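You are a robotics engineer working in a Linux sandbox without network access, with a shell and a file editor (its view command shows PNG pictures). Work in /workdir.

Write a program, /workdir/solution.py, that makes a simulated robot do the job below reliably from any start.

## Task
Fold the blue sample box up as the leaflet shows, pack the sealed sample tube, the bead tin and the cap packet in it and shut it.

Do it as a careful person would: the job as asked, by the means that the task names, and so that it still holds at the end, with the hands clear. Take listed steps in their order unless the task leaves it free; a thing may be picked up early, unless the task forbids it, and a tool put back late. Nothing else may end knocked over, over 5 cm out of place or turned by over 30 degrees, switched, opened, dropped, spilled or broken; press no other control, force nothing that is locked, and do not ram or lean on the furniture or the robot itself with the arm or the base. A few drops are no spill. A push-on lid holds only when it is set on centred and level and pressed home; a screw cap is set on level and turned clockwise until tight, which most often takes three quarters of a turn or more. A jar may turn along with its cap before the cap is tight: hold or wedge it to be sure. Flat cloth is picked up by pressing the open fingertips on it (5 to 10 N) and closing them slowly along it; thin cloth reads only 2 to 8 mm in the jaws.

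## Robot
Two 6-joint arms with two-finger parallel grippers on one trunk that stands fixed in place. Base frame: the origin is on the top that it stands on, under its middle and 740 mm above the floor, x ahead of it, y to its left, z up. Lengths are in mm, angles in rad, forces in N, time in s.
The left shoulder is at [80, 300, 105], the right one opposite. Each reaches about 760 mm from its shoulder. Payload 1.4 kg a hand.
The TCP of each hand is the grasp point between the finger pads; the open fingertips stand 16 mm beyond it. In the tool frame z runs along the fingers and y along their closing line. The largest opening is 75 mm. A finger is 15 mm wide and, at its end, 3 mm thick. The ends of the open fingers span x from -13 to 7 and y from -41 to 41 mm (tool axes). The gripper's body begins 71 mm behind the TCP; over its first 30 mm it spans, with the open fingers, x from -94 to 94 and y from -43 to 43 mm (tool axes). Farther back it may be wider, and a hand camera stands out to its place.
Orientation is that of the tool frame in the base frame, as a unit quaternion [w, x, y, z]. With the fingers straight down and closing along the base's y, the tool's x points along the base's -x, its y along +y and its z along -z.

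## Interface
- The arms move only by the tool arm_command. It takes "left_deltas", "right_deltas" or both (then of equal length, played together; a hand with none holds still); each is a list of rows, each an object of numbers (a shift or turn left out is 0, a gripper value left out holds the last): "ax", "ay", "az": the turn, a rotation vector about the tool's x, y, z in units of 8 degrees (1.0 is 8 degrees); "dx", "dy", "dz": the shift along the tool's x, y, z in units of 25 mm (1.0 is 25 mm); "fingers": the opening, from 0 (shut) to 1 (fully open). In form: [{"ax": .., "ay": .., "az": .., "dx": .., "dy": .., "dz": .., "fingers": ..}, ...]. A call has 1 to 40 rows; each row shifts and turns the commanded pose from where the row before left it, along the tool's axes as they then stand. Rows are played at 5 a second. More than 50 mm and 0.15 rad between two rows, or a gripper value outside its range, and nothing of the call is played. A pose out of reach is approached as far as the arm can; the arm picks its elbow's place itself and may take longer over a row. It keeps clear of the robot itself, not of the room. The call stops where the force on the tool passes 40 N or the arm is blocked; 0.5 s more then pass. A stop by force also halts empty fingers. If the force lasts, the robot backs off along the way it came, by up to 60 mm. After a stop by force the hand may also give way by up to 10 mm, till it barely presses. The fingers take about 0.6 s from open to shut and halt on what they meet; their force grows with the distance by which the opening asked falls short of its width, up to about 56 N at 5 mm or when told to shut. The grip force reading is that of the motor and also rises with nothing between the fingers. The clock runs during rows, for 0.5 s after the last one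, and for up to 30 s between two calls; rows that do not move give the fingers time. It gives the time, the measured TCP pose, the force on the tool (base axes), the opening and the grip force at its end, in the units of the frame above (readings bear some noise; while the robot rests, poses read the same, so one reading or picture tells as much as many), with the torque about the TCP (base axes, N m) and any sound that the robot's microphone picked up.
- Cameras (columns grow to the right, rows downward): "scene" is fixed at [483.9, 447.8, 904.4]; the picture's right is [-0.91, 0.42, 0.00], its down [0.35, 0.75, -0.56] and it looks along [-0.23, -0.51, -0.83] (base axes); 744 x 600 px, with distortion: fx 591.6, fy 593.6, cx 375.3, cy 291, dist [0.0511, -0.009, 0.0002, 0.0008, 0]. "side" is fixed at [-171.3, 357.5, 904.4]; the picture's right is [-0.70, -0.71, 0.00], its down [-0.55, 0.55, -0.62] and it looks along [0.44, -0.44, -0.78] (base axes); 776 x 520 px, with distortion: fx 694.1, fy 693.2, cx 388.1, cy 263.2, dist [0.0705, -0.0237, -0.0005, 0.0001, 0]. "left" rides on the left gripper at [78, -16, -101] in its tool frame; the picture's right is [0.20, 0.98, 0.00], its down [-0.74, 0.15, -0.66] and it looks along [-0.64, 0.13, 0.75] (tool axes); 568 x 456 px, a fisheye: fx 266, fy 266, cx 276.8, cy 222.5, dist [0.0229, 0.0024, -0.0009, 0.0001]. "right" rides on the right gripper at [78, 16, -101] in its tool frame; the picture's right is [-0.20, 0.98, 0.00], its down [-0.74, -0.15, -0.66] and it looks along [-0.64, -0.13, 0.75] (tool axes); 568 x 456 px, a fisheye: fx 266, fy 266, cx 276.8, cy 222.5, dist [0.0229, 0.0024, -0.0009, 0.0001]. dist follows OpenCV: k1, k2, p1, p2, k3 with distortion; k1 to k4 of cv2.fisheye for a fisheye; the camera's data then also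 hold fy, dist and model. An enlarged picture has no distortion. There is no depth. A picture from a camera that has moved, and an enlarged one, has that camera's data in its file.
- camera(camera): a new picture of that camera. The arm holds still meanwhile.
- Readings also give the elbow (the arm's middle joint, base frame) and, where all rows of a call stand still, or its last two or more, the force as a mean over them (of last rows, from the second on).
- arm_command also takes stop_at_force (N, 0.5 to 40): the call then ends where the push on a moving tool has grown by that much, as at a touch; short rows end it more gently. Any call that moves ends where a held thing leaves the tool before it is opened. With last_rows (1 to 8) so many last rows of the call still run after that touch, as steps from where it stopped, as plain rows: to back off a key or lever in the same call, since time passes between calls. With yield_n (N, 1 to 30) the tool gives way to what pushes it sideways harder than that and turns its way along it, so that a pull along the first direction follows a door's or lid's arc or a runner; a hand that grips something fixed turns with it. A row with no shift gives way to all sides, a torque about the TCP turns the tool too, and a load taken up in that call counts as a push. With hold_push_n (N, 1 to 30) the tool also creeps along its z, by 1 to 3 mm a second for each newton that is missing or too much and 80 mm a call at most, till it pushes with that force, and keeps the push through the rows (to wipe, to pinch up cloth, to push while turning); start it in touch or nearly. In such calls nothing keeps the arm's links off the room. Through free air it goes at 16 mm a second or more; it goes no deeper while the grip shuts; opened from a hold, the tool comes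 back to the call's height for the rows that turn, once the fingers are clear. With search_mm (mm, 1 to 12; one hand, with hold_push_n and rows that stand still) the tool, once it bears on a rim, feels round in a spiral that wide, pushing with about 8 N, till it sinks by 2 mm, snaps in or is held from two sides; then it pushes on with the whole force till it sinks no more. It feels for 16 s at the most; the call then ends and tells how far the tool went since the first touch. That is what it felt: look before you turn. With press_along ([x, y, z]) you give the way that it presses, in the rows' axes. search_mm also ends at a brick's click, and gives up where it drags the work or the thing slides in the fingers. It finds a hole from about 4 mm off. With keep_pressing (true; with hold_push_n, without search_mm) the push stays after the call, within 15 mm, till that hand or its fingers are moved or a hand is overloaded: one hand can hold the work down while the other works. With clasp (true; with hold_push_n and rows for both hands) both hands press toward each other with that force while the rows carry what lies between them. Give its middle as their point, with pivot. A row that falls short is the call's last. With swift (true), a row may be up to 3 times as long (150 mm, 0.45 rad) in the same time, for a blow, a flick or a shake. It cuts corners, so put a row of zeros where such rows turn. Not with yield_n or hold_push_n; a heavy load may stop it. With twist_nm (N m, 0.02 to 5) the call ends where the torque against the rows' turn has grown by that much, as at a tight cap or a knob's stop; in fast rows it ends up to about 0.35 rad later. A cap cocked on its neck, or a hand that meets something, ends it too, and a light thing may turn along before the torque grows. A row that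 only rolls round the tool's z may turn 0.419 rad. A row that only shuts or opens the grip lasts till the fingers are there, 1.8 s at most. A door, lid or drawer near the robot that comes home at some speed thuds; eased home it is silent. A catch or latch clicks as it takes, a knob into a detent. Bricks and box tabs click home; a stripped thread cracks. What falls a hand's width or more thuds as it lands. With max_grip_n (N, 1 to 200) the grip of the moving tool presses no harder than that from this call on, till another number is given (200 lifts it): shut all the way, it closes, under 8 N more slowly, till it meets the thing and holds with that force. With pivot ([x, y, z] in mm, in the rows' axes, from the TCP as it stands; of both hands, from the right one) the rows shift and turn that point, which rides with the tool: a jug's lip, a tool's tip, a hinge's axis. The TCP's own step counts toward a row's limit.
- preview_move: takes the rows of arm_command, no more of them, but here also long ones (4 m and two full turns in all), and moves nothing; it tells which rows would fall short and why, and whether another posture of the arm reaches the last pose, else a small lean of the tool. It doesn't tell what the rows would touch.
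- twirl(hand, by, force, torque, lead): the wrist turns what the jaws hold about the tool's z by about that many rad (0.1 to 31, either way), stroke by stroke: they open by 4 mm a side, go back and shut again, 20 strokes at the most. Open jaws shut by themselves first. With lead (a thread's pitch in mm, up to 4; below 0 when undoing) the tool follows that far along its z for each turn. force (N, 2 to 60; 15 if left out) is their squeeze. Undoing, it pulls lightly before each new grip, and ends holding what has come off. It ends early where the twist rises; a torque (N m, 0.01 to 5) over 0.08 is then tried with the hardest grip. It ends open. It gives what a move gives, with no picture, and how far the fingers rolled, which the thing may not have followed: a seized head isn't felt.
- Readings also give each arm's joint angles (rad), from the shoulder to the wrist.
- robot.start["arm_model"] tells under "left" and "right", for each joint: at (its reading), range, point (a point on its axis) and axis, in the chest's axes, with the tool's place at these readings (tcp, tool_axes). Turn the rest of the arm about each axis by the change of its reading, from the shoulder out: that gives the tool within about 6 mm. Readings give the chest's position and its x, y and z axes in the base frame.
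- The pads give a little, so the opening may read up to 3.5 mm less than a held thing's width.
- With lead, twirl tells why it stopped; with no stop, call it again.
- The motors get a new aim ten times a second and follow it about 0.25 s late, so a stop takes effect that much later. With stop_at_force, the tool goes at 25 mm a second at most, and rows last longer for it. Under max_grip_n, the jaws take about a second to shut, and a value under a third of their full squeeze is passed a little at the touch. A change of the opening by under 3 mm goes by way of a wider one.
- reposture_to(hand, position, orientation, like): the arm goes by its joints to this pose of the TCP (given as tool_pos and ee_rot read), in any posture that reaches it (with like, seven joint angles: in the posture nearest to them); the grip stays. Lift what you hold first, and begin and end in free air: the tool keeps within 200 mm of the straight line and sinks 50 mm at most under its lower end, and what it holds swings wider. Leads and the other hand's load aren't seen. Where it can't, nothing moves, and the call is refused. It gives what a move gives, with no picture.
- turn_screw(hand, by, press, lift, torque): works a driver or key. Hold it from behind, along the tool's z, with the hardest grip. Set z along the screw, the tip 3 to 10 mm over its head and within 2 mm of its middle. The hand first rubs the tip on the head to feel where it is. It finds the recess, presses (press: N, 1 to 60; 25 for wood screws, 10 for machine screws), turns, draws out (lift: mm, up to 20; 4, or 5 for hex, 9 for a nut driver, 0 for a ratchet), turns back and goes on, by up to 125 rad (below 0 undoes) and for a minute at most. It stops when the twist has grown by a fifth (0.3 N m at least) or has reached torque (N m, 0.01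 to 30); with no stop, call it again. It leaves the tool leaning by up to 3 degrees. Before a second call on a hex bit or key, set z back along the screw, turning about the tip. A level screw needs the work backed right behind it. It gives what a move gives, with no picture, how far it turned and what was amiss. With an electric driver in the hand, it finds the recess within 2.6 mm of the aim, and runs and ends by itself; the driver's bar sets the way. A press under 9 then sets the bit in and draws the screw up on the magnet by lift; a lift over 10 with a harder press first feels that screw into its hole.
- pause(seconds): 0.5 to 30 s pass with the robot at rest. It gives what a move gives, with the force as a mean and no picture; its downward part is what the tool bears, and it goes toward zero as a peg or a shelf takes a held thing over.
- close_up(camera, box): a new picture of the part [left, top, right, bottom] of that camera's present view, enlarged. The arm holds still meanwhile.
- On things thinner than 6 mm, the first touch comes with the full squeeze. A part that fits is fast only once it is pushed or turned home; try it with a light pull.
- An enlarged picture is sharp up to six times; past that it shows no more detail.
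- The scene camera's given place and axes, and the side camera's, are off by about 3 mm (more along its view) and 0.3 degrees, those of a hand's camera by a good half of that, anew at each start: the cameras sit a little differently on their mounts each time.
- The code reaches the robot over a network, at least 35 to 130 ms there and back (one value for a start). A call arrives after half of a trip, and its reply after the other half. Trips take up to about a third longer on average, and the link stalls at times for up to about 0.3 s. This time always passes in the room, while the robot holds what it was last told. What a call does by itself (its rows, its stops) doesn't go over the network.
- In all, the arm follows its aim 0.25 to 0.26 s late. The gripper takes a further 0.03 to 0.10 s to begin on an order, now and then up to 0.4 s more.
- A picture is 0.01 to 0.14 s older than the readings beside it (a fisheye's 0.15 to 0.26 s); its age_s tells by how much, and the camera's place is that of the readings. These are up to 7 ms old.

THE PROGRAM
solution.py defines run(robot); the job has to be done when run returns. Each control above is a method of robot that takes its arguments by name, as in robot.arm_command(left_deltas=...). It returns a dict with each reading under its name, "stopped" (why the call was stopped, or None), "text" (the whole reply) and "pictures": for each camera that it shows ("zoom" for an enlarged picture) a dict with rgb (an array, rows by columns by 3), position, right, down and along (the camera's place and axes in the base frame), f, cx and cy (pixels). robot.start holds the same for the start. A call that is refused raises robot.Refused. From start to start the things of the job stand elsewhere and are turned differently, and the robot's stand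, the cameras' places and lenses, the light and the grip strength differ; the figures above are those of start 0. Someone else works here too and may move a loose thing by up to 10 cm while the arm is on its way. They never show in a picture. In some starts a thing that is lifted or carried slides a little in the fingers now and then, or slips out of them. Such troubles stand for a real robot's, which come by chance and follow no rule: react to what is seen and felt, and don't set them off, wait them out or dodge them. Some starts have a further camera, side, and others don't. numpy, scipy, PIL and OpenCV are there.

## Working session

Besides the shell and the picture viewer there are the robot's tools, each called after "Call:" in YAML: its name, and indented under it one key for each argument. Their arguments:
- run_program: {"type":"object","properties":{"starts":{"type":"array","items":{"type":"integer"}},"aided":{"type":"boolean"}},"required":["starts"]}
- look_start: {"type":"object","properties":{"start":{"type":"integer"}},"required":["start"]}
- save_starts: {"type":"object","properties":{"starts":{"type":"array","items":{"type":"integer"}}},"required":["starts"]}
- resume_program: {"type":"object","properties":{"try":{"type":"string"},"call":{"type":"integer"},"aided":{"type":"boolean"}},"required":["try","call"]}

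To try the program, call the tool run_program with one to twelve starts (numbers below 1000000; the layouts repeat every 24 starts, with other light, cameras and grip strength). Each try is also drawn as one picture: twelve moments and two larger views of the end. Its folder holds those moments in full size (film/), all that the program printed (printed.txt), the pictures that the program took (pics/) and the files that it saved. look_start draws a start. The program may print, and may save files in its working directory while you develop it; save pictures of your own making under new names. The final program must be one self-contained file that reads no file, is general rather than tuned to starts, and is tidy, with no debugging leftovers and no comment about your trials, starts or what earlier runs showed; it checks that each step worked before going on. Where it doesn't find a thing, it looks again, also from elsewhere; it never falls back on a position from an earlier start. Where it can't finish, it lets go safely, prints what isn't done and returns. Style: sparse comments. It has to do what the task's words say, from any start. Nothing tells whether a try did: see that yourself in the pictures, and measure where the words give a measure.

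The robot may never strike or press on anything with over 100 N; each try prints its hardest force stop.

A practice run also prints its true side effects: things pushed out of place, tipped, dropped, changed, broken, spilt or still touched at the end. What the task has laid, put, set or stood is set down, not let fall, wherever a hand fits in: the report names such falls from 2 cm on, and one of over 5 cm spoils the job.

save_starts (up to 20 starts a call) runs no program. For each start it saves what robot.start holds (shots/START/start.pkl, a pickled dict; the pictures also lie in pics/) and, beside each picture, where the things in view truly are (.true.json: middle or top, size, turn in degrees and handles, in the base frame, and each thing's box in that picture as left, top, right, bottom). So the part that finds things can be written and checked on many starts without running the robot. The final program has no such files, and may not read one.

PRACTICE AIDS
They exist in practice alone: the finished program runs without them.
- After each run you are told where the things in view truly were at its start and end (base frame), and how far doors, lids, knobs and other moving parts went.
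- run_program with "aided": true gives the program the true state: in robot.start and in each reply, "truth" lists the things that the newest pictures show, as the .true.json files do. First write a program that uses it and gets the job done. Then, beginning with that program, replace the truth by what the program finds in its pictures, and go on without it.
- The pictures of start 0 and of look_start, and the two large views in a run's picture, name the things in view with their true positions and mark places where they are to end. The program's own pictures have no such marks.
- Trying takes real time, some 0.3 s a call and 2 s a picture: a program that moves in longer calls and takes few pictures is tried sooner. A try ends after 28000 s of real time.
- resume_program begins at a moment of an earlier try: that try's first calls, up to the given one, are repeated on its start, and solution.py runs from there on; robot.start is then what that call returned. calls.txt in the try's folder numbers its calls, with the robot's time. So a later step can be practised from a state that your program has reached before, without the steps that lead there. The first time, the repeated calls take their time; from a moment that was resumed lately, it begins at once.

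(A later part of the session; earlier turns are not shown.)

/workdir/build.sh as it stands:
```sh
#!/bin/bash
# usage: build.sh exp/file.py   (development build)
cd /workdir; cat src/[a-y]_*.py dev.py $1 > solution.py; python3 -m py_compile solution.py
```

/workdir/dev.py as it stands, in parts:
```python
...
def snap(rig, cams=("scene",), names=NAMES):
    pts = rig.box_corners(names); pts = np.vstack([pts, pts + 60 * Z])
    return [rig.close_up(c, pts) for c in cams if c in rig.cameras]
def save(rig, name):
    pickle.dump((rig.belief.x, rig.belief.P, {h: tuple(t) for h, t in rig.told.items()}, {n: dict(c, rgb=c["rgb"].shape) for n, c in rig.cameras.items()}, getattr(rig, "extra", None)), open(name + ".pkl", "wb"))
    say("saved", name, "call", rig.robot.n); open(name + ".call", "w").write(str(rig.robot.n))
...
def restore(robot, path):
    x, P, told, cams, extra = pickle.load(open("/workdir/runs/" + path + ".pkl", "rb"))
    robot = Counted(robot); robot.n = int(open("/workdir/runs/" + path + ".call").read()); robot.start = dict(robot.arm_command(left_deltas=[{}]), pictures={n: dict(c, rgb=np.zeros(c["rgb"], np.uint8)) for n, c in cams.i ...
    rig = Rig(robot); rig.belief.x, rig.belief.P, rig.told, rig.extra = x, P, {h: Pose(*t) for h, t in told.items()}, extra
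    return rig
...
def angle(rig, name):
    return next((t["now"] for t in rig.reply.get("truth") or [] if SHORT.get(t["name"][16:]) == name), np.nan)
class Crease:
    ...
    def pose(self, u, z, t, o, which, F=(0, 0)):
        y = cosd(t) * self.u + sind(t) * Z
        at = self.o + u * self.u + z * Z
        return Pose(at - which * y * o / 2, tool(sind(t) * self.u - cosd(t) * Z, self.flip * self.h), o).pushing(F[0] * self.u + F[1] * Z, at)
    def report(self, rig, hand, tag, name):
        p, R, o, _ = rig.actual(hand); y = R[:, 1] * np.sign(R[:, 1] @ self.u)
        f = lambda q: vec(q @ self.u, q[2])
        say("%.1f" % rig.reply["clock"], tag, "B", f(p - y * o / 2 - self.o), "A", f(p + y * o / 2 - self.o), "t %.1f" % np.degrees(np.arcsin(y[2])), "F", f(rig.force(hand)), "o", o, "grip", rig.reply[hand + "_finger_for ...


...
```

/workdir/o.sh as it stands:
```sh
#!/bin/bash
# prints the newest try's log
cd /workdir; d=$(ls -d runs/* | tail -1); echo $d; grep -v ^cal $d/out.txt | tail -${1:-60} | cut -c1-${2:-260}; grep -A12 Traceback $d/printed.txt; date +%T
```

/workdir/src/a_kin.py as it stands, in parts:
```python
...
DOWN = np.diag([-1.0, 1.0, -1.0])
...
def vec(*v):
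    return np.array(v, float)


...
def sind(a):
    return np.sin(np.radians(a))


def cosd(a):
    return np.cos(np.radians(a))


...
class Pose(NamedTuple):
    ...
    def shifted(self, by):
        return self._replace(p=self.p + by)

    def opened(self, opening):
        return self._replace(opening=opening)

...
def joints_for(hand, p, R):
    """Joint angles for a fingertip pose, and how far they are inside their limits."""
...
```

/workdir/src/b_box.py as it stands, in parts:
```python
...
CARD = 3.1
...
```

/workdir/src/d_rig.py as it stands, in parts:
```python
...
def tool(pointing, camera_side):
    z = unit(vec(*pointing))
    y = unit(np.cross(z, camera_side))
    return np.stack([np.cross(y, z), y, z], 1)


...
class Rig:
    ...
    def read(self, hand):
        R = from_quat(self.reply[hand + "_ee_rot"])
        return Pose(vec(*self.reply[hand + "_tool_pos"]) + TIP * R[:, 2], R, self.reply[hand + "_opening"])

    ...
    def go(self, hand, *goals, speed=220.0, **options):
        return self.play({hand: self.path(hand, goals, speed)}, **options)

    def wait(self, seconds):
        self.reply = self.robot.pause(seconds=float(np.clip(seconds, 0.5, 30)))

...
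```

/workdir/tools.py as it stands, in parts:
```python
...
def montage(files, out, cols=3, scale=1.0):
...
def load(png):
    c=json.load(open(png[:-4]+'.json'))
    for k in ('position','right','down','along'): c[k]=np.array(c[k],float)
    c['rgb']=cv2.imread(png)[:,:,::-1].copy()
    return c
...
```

View /workdir/tmp/layouts.png

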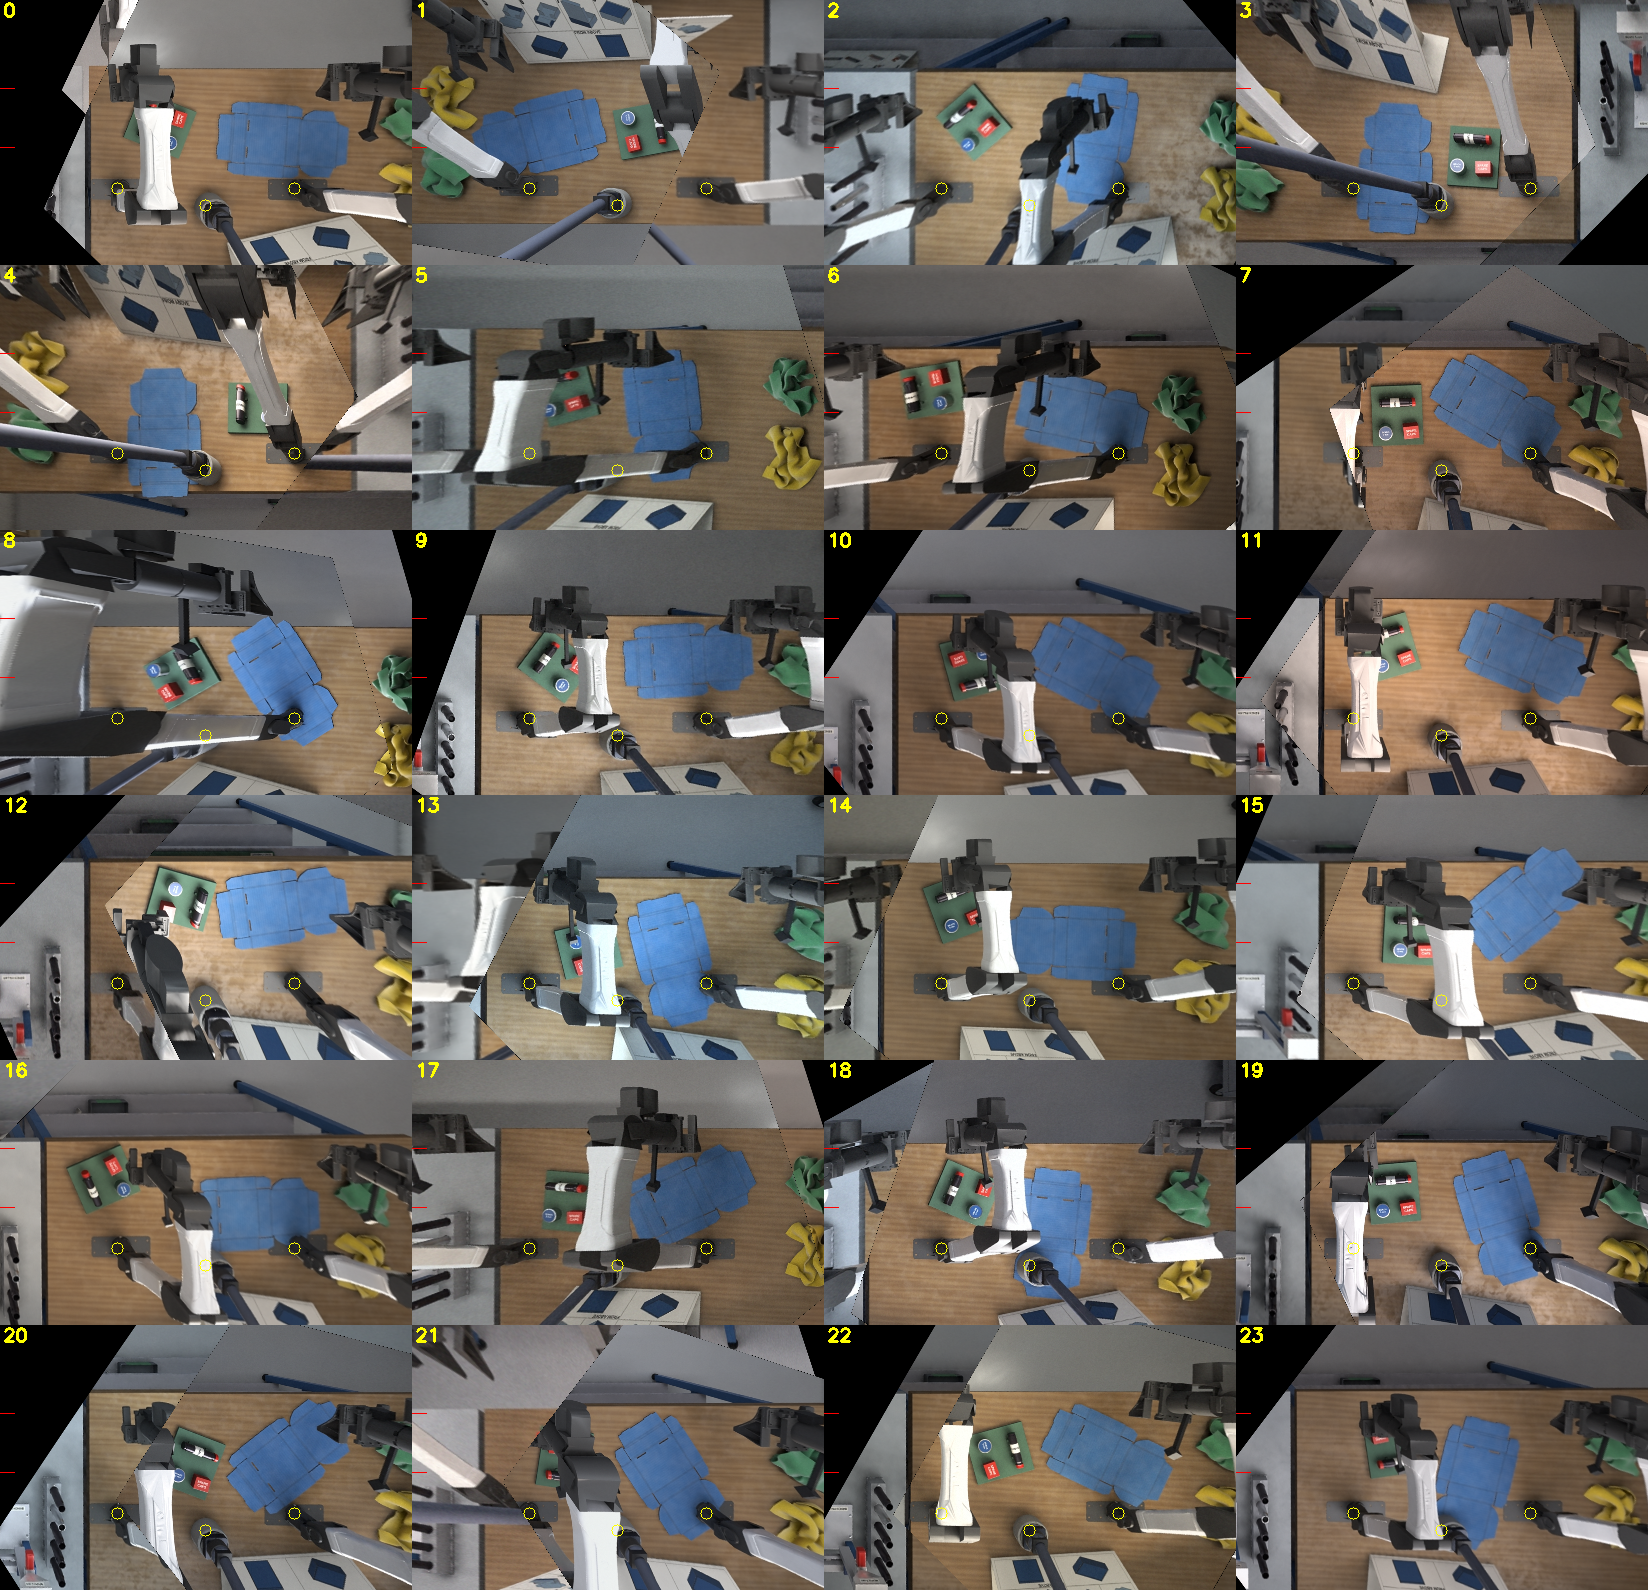

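```bash
cd /workdir && cat > tmp/t4.py <<'EOF'
for f in ('a_kin','d_rig'): exec(open('src/%s.py'%f).read())
print("max tilt (deg) with margin 0.08, tip z=10; columns: pointing azimuth from radial; two rows per r: camera side +h / -h (h horizontal, across the tilt)")
print("     ", "".join("%8d"%a for a in range(0,181,15)))
for r in (150,180,210,250,300,350,400,450,500,550,600):
    line=""
    for az in range(0,181,15):
        d=vec(cosd(az),sind(az),0); res=[]
        for fl in (1,-1):
            h=np.cross(Z,d)*fl
            ok=[t for t in range(0,76,2) if joints_for('right',vec(60+r,-300,10),tool(sind(t)*d-cosd(t)*Z,h))[1]>0.08]
            res.append((ok[0],ok[-1]) if ok else None)
        best=max(res,key=lambda x:x[1]-x[0] if x else -1)
        line+="%8s"%("%d-%d"%best if best else "-")
    print("%4d "%r,line)
print(joints_for('right',vec(152,-217,73),DOWN))
EOF
python3 tmp/t4.py; cat runs/008_start21/out.txt | cut -c1-400 | head -20; python3 - <<'EOF'
import json,glob
for s in range(24):
    T=json.load(open(glob.glob('/workdir/shots/%d/pics/*scene*.true.json'%s)[0]))
    T=T if isinstance(T,list) else T.get('things',T)
    g=lambda n:[(t.get('centre',t.get('top')),t.get('yaw')) for t in T if t['name']==n]
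    print(s,g('blue sample box'),g('sample board'))
EOF
```

```text
cal left True [349 331] [-2.6 -2.8  3.4]
cal left True [313 270] [ 0.1 -1.6 -1.3]
cal left True [406 355] [-0.5  0.   1.2]
cal left True [304 293] [-0.2 -1.8  0.4]
cal right True [234 229] [ 8.6 -6.8  2.2]
cal right True [325 299] [ 0.7 -0.8  1.3]
cal right True [302 286] [-0.1  1.4 -1.1]
cal right True [201 201] [ 1.  -0.4  0.9]
  30.4 cal | r at [-11.  -20.9  61. ] aim [-10.7 -20.2  60.9] F [ 0.5  0.7 -0.3] o 75.0 box [225.0, -154.0, 2.0] 123.0 tilt 0   
[ 226.9 -151.6  122.9]
  32.7 press | r at [-2.1  0.   4.9] aim [ 0. -0.  6.] F [-0.3  0.1  0.5] o 75.0 box [225.0, -154.0, 2.0] 123.0 tilt 0   
  33.9 press | r at [-1.8  0.4  3.5] aim [ 0. -0.  4.] F [-0.6 -0.4  1.7] o 75.0 box [225.0, -154.0, 2.0] 123.0 tilt 0   
  35.1 press | r at [-2.   0.4  3.3] aim [ 0. -0.  2.] F [-1.   0.4  6.7] o 74.8 box [225.0, -154.0, 2.0] 123.0 tilt 0   
  36.3 press | r at [-1.8  1.   2.9] aim [ 0. -0. -0.] F [-3.1 -2.7 14.6] o 74.7 box [225.0, -154.0, 2.0] 123.0 tilt 0   
  37.5 press | r at [-1.5  1.1  2.7] aim [ 0. -0. -2.] F [-3.7 -1.6 17.6] o 74.7 box [225.0, -154.0, 2.0] 123.0 tilt 0   
  38.7 press | r at [-1.6  1.5  2.1] aim [ 0. -0. -4.] F [-3.2 -2.5 23.7] o 74.5 box [225.0, -154.0, 2.0] 123.0 tilt 0   
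  39.9 press | r at [-1.3  3.8 -0.1] aim [ 0. -0. -7.] F [-3.8 -2.6 26.9] o 74.5 box [225.0, -154.0, 2.0] 123.0 tilt 0   
  41.0 press | r at [-1.2  4.3 -1. ] aim [  0.  -0. -10.] F [-4.5 -4.  30.4] o 74.5 box [225.0, -154.0, 2.0] 123.0 tilt 0   
  42.6 drag | r at [-10.  -21.1   1.4] aim [-22.  -37.1 -10. ] F [ 4.9 -3.4 25.8] o 74.5 box [225.0, -154.0, 2.0] 123.0 tilt 0   
[230   0] [ 270. -150.   90.]
0 [([228.0, -192.0, 2.0], 176.0)] [([281.0, 167.0, 7.0], -21.0)]
1 [([244.0, 209.0, 2.0], 14.0)] [([248.0, -101.0, 7.0], -170.0)]
2 [([295.0, -228.0, 2.0], 81.0)] [([301.0, 194.0, 7.0], -49.0)]
3 [([65.0, 150.0, 2.0], -93.0)] [([157.0, -119.0, 7.0], -94.0)]
4 [([73.0, 145.0, 2.0], -89.0)] [([211.0, -175.0, 7.0], -1.0)]
5 [([236.0, -178.0, 2.0], 96.0)] [([261.0, 136.0, 7.0], -75.0)]
6 [([203.0, -123.0, 2.0], 168.0)] [([282.0, 322.0, 7.0], 9.0)]
7 [([245.0, -133.0, 2.0], 150.0)] [([203.0, 153.0, 7.0], -88.0)]
8 [([228.0, -235.0, 2.0], 122.0)] [([211.0, 76.0, 7.0], -150.0)]
9 [([269.0, -196.0, 2.0], -176.0)] [([251.0, 200.0, 7.0], -37.0)]
10 [([260.0, -163.0, 2.0], 152.0)] [([251.0, 207.0, 7.0], 105.0)]
11 [([303.0, -231.0, 2.0], 158.0)] [([307.0, 181.0, 7.0], -74.0)]
12 [([309.0, -206.0, 2.0], -172.0)] []
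13 [([197.0, -170.0, 2.0], 104.0)] [([182.0, 106.0, 7.0], -166.0)]
14 [([201.0, -184.0, 2.0], -2.0)] [([320.0, 258.0, 7.0], -70.0)]
15 [([297.0, -230.0, 2.0], -141.0)] []
16 [([168.0, -97.0, 2.0], -178.0)] [([292.0, 359.0, 7.0], 23.0)]
17 [([221.0, -198.0, 2.0], -155.0)] [([221.0, 158.0, 7.0], -95.0)]
18 [([168.0, -75.0, 2.0], 84.0)] [([249.0, 226.0, 7.0], -23.0)]
19 [([218.0, -182.0, 2.0], 107.0)] [([250.0, 167.0, 7.0], -85.0)]
20 [([228.0, -243.0, 2.0], -142.0)] []
21 [([225.0, -154.0, 2.0], 123.0)] [([243.0, 179.0, 7.0], 81.0)]
22 [([272.0, -221.0, 2.0], 154.0)] [([261.0, 98.0, 7.0], -165.0)]
23 [([210.0, -111.0, 2.0], 76.0)] [([285.0, 181.0, 7.0], 98.0)]Traceback (most recent call last):
  File "/workdir/tmp/t4.py", line 1, in <module>
    for f in ('a_kin','d_rig'): exec(open('src/%s.py'%f).read())
                                ~~~~^^^^^^^^^^^^^^^^^^^^^^^^^^^^
  File "<string>", line 16, in <module>
  File "<string>", line 98, in Rig
NameError: name 'NAMES' is not defined
```

```bash
cd /workdir && sed -i "s/('a_kin','d_rig')/('a_kin','b_box','d_rig')/" tmp/t4.py && python3 tmp/t4.py
```

```text
max tilt (deg) with margin 0.08, tip z=10; columns: pointing azimuth from radial; two rows per r: camera side +h / -h (h horizontal, across the tilt)
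             0      15      30      45      60      75      90     105     120     135     150     165     180
 150      0-42    0-74    0-74    0-74    0-74    0-74    0-70    0-62    0-56    0-50    0-46    0-44    0-44
 180      0-40    0-48    0-74    0-74    0-74    0-74    0-68    0-60    0-52    0-46    0-42    0-40    0-40
 210      0-40    0-48    0-74    0-74    0-74    0-74    0-66    0-56    0-48    0-42    0-38    0-36    0-36
 250      0-44    0-52    0-74    0-74    0-74    0-74    0-64    0-52    0-44    0-36    0-34    0-32    0-30
 300      0-52    0-60    0-74    0-74    0-74    0-74    0-62    0-46    0-36    0-30    0-28    0-26    0-24
 350      0-64    0-72    0-74    0-74    0-74    0-74    0-56    0-38    0-28    0-22    0-22    0-20    0-18
 400      0-72    0-74    0-74    0-74    0-74    0-74    0-48    0-26    0-16    0-14    0-12    0-14    0-12
 450      0-74    0-74    0-74    0-74    0-74    0-72    0-18     0-4     0-2     0-4     0-4     0-8     0-6
 500      2-74    0-74    6-74   10-74   18-74       -       -       -       -       -       -     0-0       -
 550     12-74    8-74   20-74   28-74   46-74       -       -       -       -       -       -       -       -
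 600     22-74   20-74   32-74   46-74       -       -       -       -       -       -       -       -       -
(array([ 0.54795434, -0.44015066,  2.30881481,  1.2729285 , -0.        ,
        0.54795434]), np.float64(0.2630715003745656))
```

```bash
cd /workdir && ls runs/015_start21/pics runs/014_start21/pics && python3 -c "
import tools,glob
f=sorted(glob.glob('runs/015_start21/pics/*zoom*.png'))[-2:]
tools.montage(f,'tmp/m.png',2,0.9)"
```

```text
runs/014_start21/pics:
085_zoom.json
085_zoom.png
091_zoom.json
091_zoom.png
092_zoom.json
092_zoom.png
137_zoom.json
137_zoom.png
138_zoom.json
138_zoom.png

runs/015_start21/pics:
086_zoom.json
086_zoom.png
091_zoom.json
091_zoom.png
092_zoom.json
092_zoom.png
133_zoom.json
133_zoom.png
134_zoom.json
134_zoom.png
```

View /workdir/tmp/m.png

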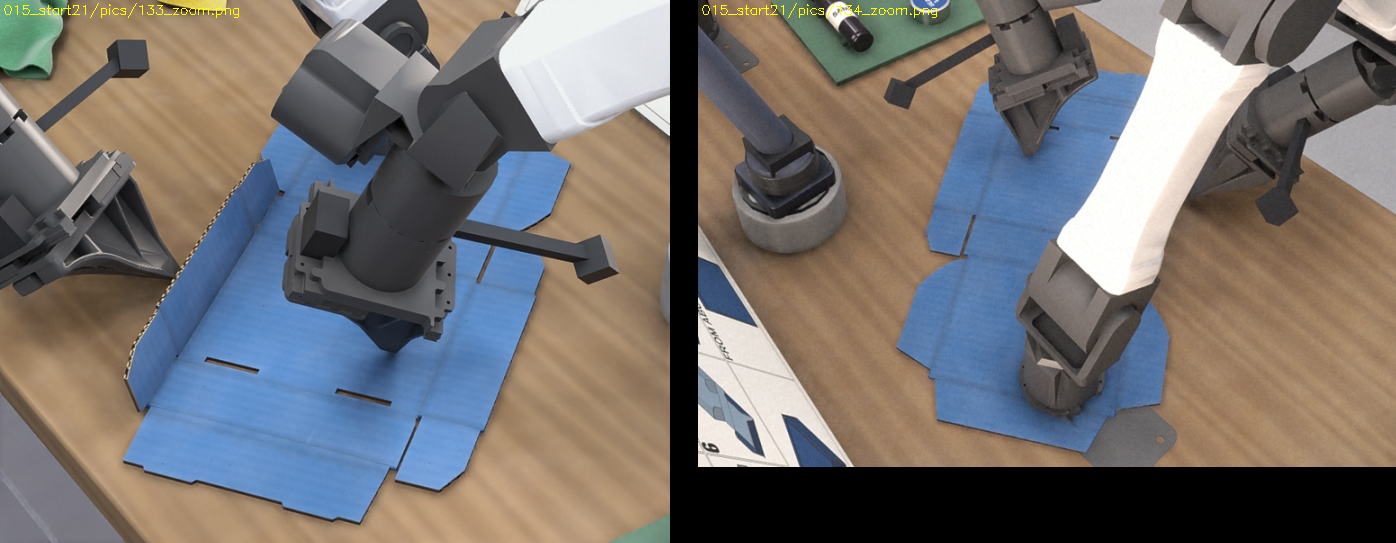

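```bash
cd /workdir && cat > exp/e6.py <<'EOF'
def run(robot):
    rig = restore(robot, "022_start21/state"); b = rig.belief; H = "right"; name = "side-"; L = 42.3
    c = Crease(rig, name, 0)
    rep = lambda tag: c.report(rig, H, tag, name)
    a0 = b[name]
    def at(a, t, uA, short):
        E = vec(-L * cosd(a) - 1.55 * sind(a), 1.55 + L * sind(a) - 1.55 * cosd(a))
        return c.pose(uA, 2, t, max(0, (vec(uA, 3.1) - E) @ vec(cosd(t), sind(t)) - short), 1, (3, -20))
    rig.go(H, c.pose(27, 50, 0, 74, 1), c.pose(27, 12, 0, 74, 1))
    rig.go(H, c.pose(27, 3, 0, 74, 1), c.pose(27, 2.5, 0, 74, 1, (0, -15)), speed=60); rep("down")
    rig.go(H, *[at(a0, 0, 25, 4)] * 3); rep("close")
    for a, t, uA in ((35, -10, 23), (50, -18, 21), (60, -20, 19), (70, -16, 15), (80, -8, 10), (86, 0, 5)):
        rig.go(H, at(a, t, uA, 4), speed=40); rep("a %d" % a)
    def held(a, r=7, o=0): return c.pose(-r * cosd(a), CARD / 2 + r * sind(a), 90 - a, o, 0)
    rig.go(H, held(90, 7, 9), held(90, 7, 9), held(90), held(90), held(90), speed=30); rep("pinched")
    save(rig, "state2")
    if angle(rig, name) < 65: return
    for top, hold in ((95, 0), (95, 15), (95, 30), (128, 0), (128, 10)):
        rig.go(H, held(top)); rep("top")
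        if hold: rig.wait(hold); rep("held")
        free = held(80, 10).opened(70)
        rig.go(H, held(80), free, free, free, free); rep("free")
        rig.go(H, held(85), held(85), held(85), held(85), held(85), speed=30); rep("pinched")
    snap(rig, ("scene",), ["side-"])
EOF
./build.sh exp/e6.py
```

```text
(no output)
```

Call:
resume_program:
  try: "022_start21"
  call: 36
  aided: true

```text
start 21: the program ran to its end; ended at 63 s after 11 calls; force stops 0; side effects: none; picture: runs/023_start21/film.png
truly, at the start (base frame, mm): blue sample box middle [225.0, -154.0, 2.0], turned 123.0 degrees; sealed sample tube middle [193.0, 187.0, 21.0], turned 81.0 degrees; blue sample box inside top [224.0, -155.0, 3.0], turned 123.0 degrees; bead tin middle [281.0, 131.0, 18.0], turned 81.0 degrees; cap packet middle [294.0, 214.0, 18.0], turned 85.0 degrees; blue sample box left front ear middle [359.0, -191.0, 2.0], turned to -0.0 degrees (shut 90.0, open 0.0); blue sample box left side middle [281.0, -241.0, 2.0], turned to 0.0 degrees (shut 90.0, open 0.0); blue sample box left back ear middle [205.0, -290.0, 2.0], turned to 0.0 degrees (shut 90.0, open 0.0); sample board middle [243.0, 179.0, 7.0], turned 81.0 degrees; blue sample box front wall middle [301.0, -105.0, 2.0], turned to -0.0 degrees (shut 90.0, open 0.0); blue sample box wall top middle [322.0, -92.0, 2.0], turned to -0.0 degrees (shut 90.0, open 0.0); blue sample box inner wall middle [343.0, -78.0, 2.0], turned to 0.0 degrees (shut 90.0, open 0.0); blue sample box back wall middle [149.0, -204.0, 2.0], turned to -0.0 degrees (shut 90.0, open 0.0); blue sample box left lid wing middle [125.0, -330.0, 2.0], turned to 0.0 degrees (shut 90.0, open 0.0); blue sample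 box right front ear middle [247.0, -18.0, 2.0], turned to -0.0 degrees (shut 90.0, open 0.0); blue sample box lid middle [77.0, -250.0, 2.0], turned to 0.0 degrees (shut 90.0, open 0.0)
truly, at the end (base frame, mm): blue sample box middle [218.0, -149.0, 2.0], turned 123.0 degrees; sealed sample tube middle [193.0, 187.0, 21.0], turned 81.0 degrees; blue sample box inside top [217.0, -150.0, 3.0], turned 123.0 degrees; bead tin middle [281.0, 131.0, 18.0], turned 81.0 degrees; cap packet middle [294.0, 214.0, 18.0], turned 85.0 degrees; blue sample box left side middle [274.0, -235.0, 8.0], turned to 17.3 degrees (shut 90.0, open 0.0); blue sample box left back ear middle [199.0, -284.0, 8.0], turned to 0.9 degrees (shut 90.0, open 0.0); blue sample box left front ear middle [352.0, -184.0, 8.0], turned to 0.6 degrees (shut 90.0, open 0.0); blue sample box back wall middle [142.0, -199.0, 2.0], turned to -0.0 degrees (shut 90.0, open 0.0); blue sample box front wall middle [294.0, -100.0, 2.0], turned to 0.6 degrees (shut 90.0, open 0.0); blue sample box wall top middle [315.0, -86.0, 2.0], turned to -0.0 degrees (shut 90.0, open 0.0); blue sample box inner wall middle [336.0, -72.0, 2.0], turned to -0.1 degrees (shut 90.0, open 0.0); blue sample box left lid wing middle [120.0, -325.0, 2.0], turned to 0.1 degrees (shut 90.0, open 0.0); blue sample box right side middle [162.0, -63.0, 2.0], turned to 0.1 degrees (shut 90.0, open 0.0); blue sample box lid middle [71.0, -246.0, 2.0], turned to 0.0 degrees (shut 90.0, open 0.0); blue sample box right back ear middle [87.0, -113.0, 2.0], turned to 0.1 degrees (shut 90.0, open 0.0)
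truly, parts that move: blue sample box left front ear turns from 90 (shut) to 0 (open) degrees: -0 at the start, -0 to 0.6 on the way, 0.6 at the end; blue sample box left side turns from 90 (shut) to 0 (open) degrees: 0 at the start, 0 to 46.2 on the way, 17.3 at the end; blue sample box left back ear turns from 90 (shut) to 0 (open) degrees: 0 at the start, 0 to 0.9 on the way, 0.9 at the end; blue sample box front wall turns from 90 (shut) to 0 (open) degrees: -0 at the start, -0 to 0.9 on the way, 0.6 at the end; blue sample box wall top turns from 90 (shut) to 0 (open) degrees: -0 at the start, -0 to -0 on the way, -0 at the end; blue sample box inner wall turns from 90 (shut) to 0 (open) degrees: 0 at the start, -0.1 to 0 on the way, -0.1 at the end; blue sample box back wall turns from 90 (shut) to 0 (open) degrees: -0 at the start, -0 to 0.2 on the way, -0 at the end; blue sample box left lid wing turns from 90 (shut) to 0 (open) degrees: 0 at the start, 0 to 0.1 on the way, 0.1 at the end
```

```bash
cd /workdir && ./o.sh 70 | sed 's/tilt 0//; s/hind.*//'
```

```text
runs/023_start21
52.4 down B [-47.1   2.3] A [26.9  1.8] t -0.4 F [-1.6 19.4] o 74.0 grip 0.1 box [219.0, -150.0, 2.0] 123.0  side-=18.9 
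53.6 close B [-38.2   0.9] A [25.6  0.7] t -0.2 F [-2.3 23.9] o 63.8 grip 10.4 box [219.0, -149.0, 2.0] 123.0  side-=20.6 
54.8 a 35 B [-33.5  10.4] A [24.8  0.3] t -9.9 F [-2.  28.7] o 59.2 grip 11.5 box [218.0, -149.0, 2.0] 123.0  side-=36.5 
55.8 a 50 B [-27.5  16.9] A [22.5  0.7] t -17.9 F [-0.  27.7] o 52.6 grip 5.3 box [217.0, -147.0, 2.0] 124.0  side-=46.2 
57.1 a 60 B [-21.3  15.9] A [22.   0.7] t -19.3 F [-0.6 26.2] o 45.9 grip 0.0 box [217.0, -147.0, 2.0] 124.0  side-=19.4 
58.4 a 70 B [-13.2   9.5] A [20.8  0.3] t -15.1 F [ 1. 28.] o 35.2 grip 0.1 box [217.0, -147.0, 2.0] 124.0  side-=19.4 
59.5 a 80 B [0.2 2.3] A [19.7  0.4] t -5.6 F [ 0.9 26.5] o 19.6 grip 0.1 box [217.0, -147.0, 2.0] 124.0  side-=18.4 
60.5 a 86 B [13.3  0.7] A [18.1  0.9] t 3.1 F [ 1.5 26.3] o 4.8 grip 0.1 box [217.0, -147.0, 2.0] 124.0  side-=17.3 
63.1 pinched B [1.  7.8] A [1.  7.8] t 0.2 F [ 0.2 -0.2] o 0.0 grip 43.5 box [218.0, -149.0, 2.0] 123.0  side-=17.3 
saved state2 call 47
13:49:32
```

```bash
cd /workdir && cat > exp/e6.py <<'EOF'
def run(robot):
    rig = restore(robot, "022_start21/state"); b = rig.belief; H = "right"; name = "side-"; L = 42.3
    c = Crease(rig, name, 0)
    rep = lambda tag: c.report(rig, H, tag, name)
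    def edge(a): return vec(-L * cosd(a) - 1.55 * sind(a), 1.55 + L * sind(a) - 1.55 * cosd(a))
    def under(a, t, d, o, F=(0, 0)):
        return c.pose(*(edge(a) + d * vec(sind(t), -cosd(t))), t, o, -1, F)
    def gap(a, t, d): return d / np.tan(np.radians(a + t)) + 3.1 / sind(a + t)
    a0, t = b[name], 25
    d = (edge(a0)[1] - 1) / cosd(t)
    first = under(a0, t, d, 40)
    rig.go(H, first.shifted(-12 * c.u + 40 * Z), first.shifted(-12 * c.u + 8 * Z))
    rig.go(H, first.shifted(-12 * c.u), first.shifted(3 * c.u), speed=50); rep("under d %.1f" % d)
    c.o = c.o + 3 * c.u
    rig.go(H, under(a0, t, d, gap(a0, t, d) + 8), under(a0, t, d, gap(a0, t, d) - 2), speed=30); rep("near")
    goals = [under(a, t, d, gap(a, t, d)).opened(0) for a in np.linspace(a0, 90 - t, 9)]
    rig.go(H, goals[0], goals[0], speed=30, max_grip_n=14); rep("shut")
    rig.go(H, *goals[:4], speed=30); rep("half")
    rig.go(H, *goals[4:], speed=30); rep("aligned")
    def held(a, r=L - d, o=0, F=(0, 0)): return c.pose(-r * cosd(a), CARD / 2 + r * sind(a), 90 - a, o, 0, F)
    rig.go(H, held(90 - t), held(90 - t), max_grip_n=200); rep("firm")
    rig.go(H, held(90, F=(0, -4))); rep("90")
    save(rig, "state2")
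    if angle(rig, name) < 65: return
    r = L - d
    for top, hold in ((95, 0), (95, 15), (95, 30), (128, 0), (128, 10)):
        rig.go(H, *[held(a, r, F=(0, -4)) for a in np.linspace(90, top, 6)]); rep("top")
        if hold: rig.wait(hold); rep("held")
        free = held(70, r).opened(60)
        rig.go(H, held(85, r), held(70, r), free, free, free, free); rep("free")
        r = 12
        rig.go(H, held(70, r, 60), held(70, r, 30), held(70, r, 15), *[held(70, r)] * 3, speed=60); rep("pinched")
    snap(rig, ("scene",), ["side-"])
EOF
./build.sh exp/e6.py
```

```text
(no output)
```

Call:
resume_program:
  try: "022_start21"
  call: 36
  aided: true

```text
start 21: the program ran to its end; ended at 61 s after 9 calls; force stops 0; side effects: sample box left side is still touched; picture: runs/024_start21/film.png
truly, at the start (base frame, mm): blue sample box middle [225.0, -154.0, 2.0], turned 123.0 degrees; sealed sample tube middle [193.0, 187.0, 21.0], turned 81.0 degrees; blue sample box inside top [224.0, -155.0, 3.0], turned 123.0 degrees; bead tin middle [281.0, 131.0, 18.0], turned 81.0 degrees; cap packet middle [294.0, 214.0, 18.0], turned 85.0 degrees; blue sample box left front ear middle [359.0, -191.0, 2.0], turned to -0.0 degrees (shut 90.0, open 0.0); blue sample box left side middle [281.0, -241.0, 2.0], turned to 0.0 degrees (shut 90.0, open 0.0); blue sample box left back ear middle [205.0, -290.0, 2.0], turned to 0.0 degrees (shut 90.0, open 0.0); sample board middle [243.0, 179.0, 7.0], turned 81.0 degrees; blue sample box front wall middle [301.0, -105.0, 2.0], turned to -0.0 degrees (shut 90.0, open 0.0); blue sample box wall top middle [322.0, -92.0, 2.0], turned to -0.0 degrees (shut 90.0, open 0.0); blue sample box inner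 wall middle [343.0, -78.0, 2.0], turned to 0.0 degrees (shut 90.0, open 0.0); blue sample box back wall middle [149.0, -204.0, 2.0], turned to -0.0 degrees (shut 90.0, open 0.0); blue sample box left lid wing middle [125.0, -330.0, 2.0], turned to 0.0 degrees (shut 90.0, open 0.0); blue sample box right front ear middle [247.0, -18.0, 2.0], turned to -0.0 degrees (shut 90.0, open 0.0); blue sample box lid middle [77.0, -250.0, 2.0], turned to 0.0 degrees (shut 90.0, open 0.0)
truly, at the end (base frame, mm): blue sample box middle [208.0, -133.0, 2.0], turned 125.0 degrees; sealed sample tube middle [193.0, 187.0, 21.0], turned 81.0 degrees; blue sample box inside top [207.0, -134.0, 3.0], turned 125.0 degrees; bead tin middle [281.0, 131.0, 18.0], turned 81.0 degrees; cap packet middle [294.0, 214.0, 18.0], turned 85.0 degrees; blue sample box left side middle [260.0, -208.0, 21.0], turned to 64.0 degrees (shut 90.0, open 0.0); blue sample box left back ear middle [186.0, -259.0, 21.0], turned to 0.9 degrees (shut 90.0, open 0.0); blue sample box left front ear middle [336.0, -155.0, 21.0], turned to 0.6 degrees (shut 90.0, open 0.0); blue sample box back wall middle [134.0, -184.0, 2.0], turned to 0.0 degrees (shut 90.0, open 0.0); blue sample box front wall middle [283.0, -81.0, 2.0], turned to 0.5 degrees (shut 90.0, open 0.0); blue sample box wall top middle [304.0, -67.0, 2.0], turned to -0.0 degrees (shut 90.0, open 0.0); blue sample box inner wall middle [324.0, -53.0, 2.0], turned to -0.0 degrees (shut 90.0, open 0.0); blue sample box left lid wing middle [114.0, -311.0, 2.0], turned to 0.1 degrees (shut 90.0, open 0.0); blue sample box lid middle [63.0, -233.0, 2.0], turned to 0.1 degrees (shut 90.0, open 0.0); blue sample box right side middle [150.0, -48.0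, 2.0], turned to 1.4 degrees (shut 90.0, open 0.0); sample board middle [243.0, 179.0, 7.0], turned 81.0 degrees
truly, parts that move: blue sample box left front ear turns from 90 (shut) to 0 (open) degrees: -0 at the start, -0 to 0.6 on the way, 0.6 at the end; blue sample box left side turns from 90 (shut) to 0 (open) degrees: 0 at the start, 0 to 64 on the way, 64 at the end; blue sample box left back ear turns from 90 (shut) to 0 (open) degrees: 0 at the start, 0 to 0.9 on the way, 0.9 at the end; blue sample box front wall turns from 90 (shut) to 0 (open) degrees: -0 at the start, -0 to 0.7 on the way, 0.5 at the end; blue sample box wall top turns from 90 (shut) to 0 (open) degrees: -0 at the start, -0 to -0 on the way, -0 at the end; blue sample box inner wall turns from 90 (shut) to 0 (open) degrees: 0 at the start, 0 to 0 on the way, -0 at the end; blue sample box back wall turns from 90 (shut) to 0 (open) degrees: -0 at the start, -0 to 0.1 on the way, 0 at the end; blue sample box left lid wing turns from 90 (shut) to 0 (open) degrees: 0 at the start, 0 to 0.1 on the way, 0.1 at the end
```

```bash
cd /workdir && ./o.sh 70 | sed 's/tilt 0//; s/hind.*//'
```

```text
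runs/024_start21
53.2 under d 13.9 B [-39.    0.8] A [-2.1 16.5] t 23.1 F [-5.  6.] o 40.2 grip 0.6 box [219.0, -150.0, 2.0] 123.0  side-=18.9 
54.4 near B [-33.8   1.3] A [-18.2   8.5] t 24.9 F [1.7 0.5] o 17.2 grip 0.1 box [214.0, -144.0, 2.0] 124.0  side-=15.1 
55.4 shut B [-30.9   2.9] A [-18.1   9. ] t 25.5 F [-1.2  2. ] o 14.2 grip 10.2 box [214.0, -143.0, 2.0] 124.0  side-=16.4 
56.8 half B [-24.5  16.4] A [-17.6  19.6] t 25.6 F [-0.6  1.7] o 7.6 grip 19.2 box [213.0, -143.0, 2.0] 124.0  side-=35.7 
58.4 aligned B [-14.   26.8] A [-8.2 29.6] t 25.2 F [-0.7 -0.4] o 6.5 grip 12.5 box [209.0, -136.0, 5.0] 124.0 tilt 2 side-=39.4 
59.4 firm B [-14.   26.8] A [-8.2 29.6] t 25.2 F [0.1 0. ] o 6.5 grip 13.0 box [209.0, -136.0, 5.0] 124.0 tilt 2 side-=39.4 
60.8 90 B [-2.9 29.7] A [ 3.9 29.8] t 0.3 F [-0.6  6. ] o 6.8 grip 14.0 box [208.0, -133.0, 2.0] 125.0  side-=64 
saved state2 call 45
13:52:18
```

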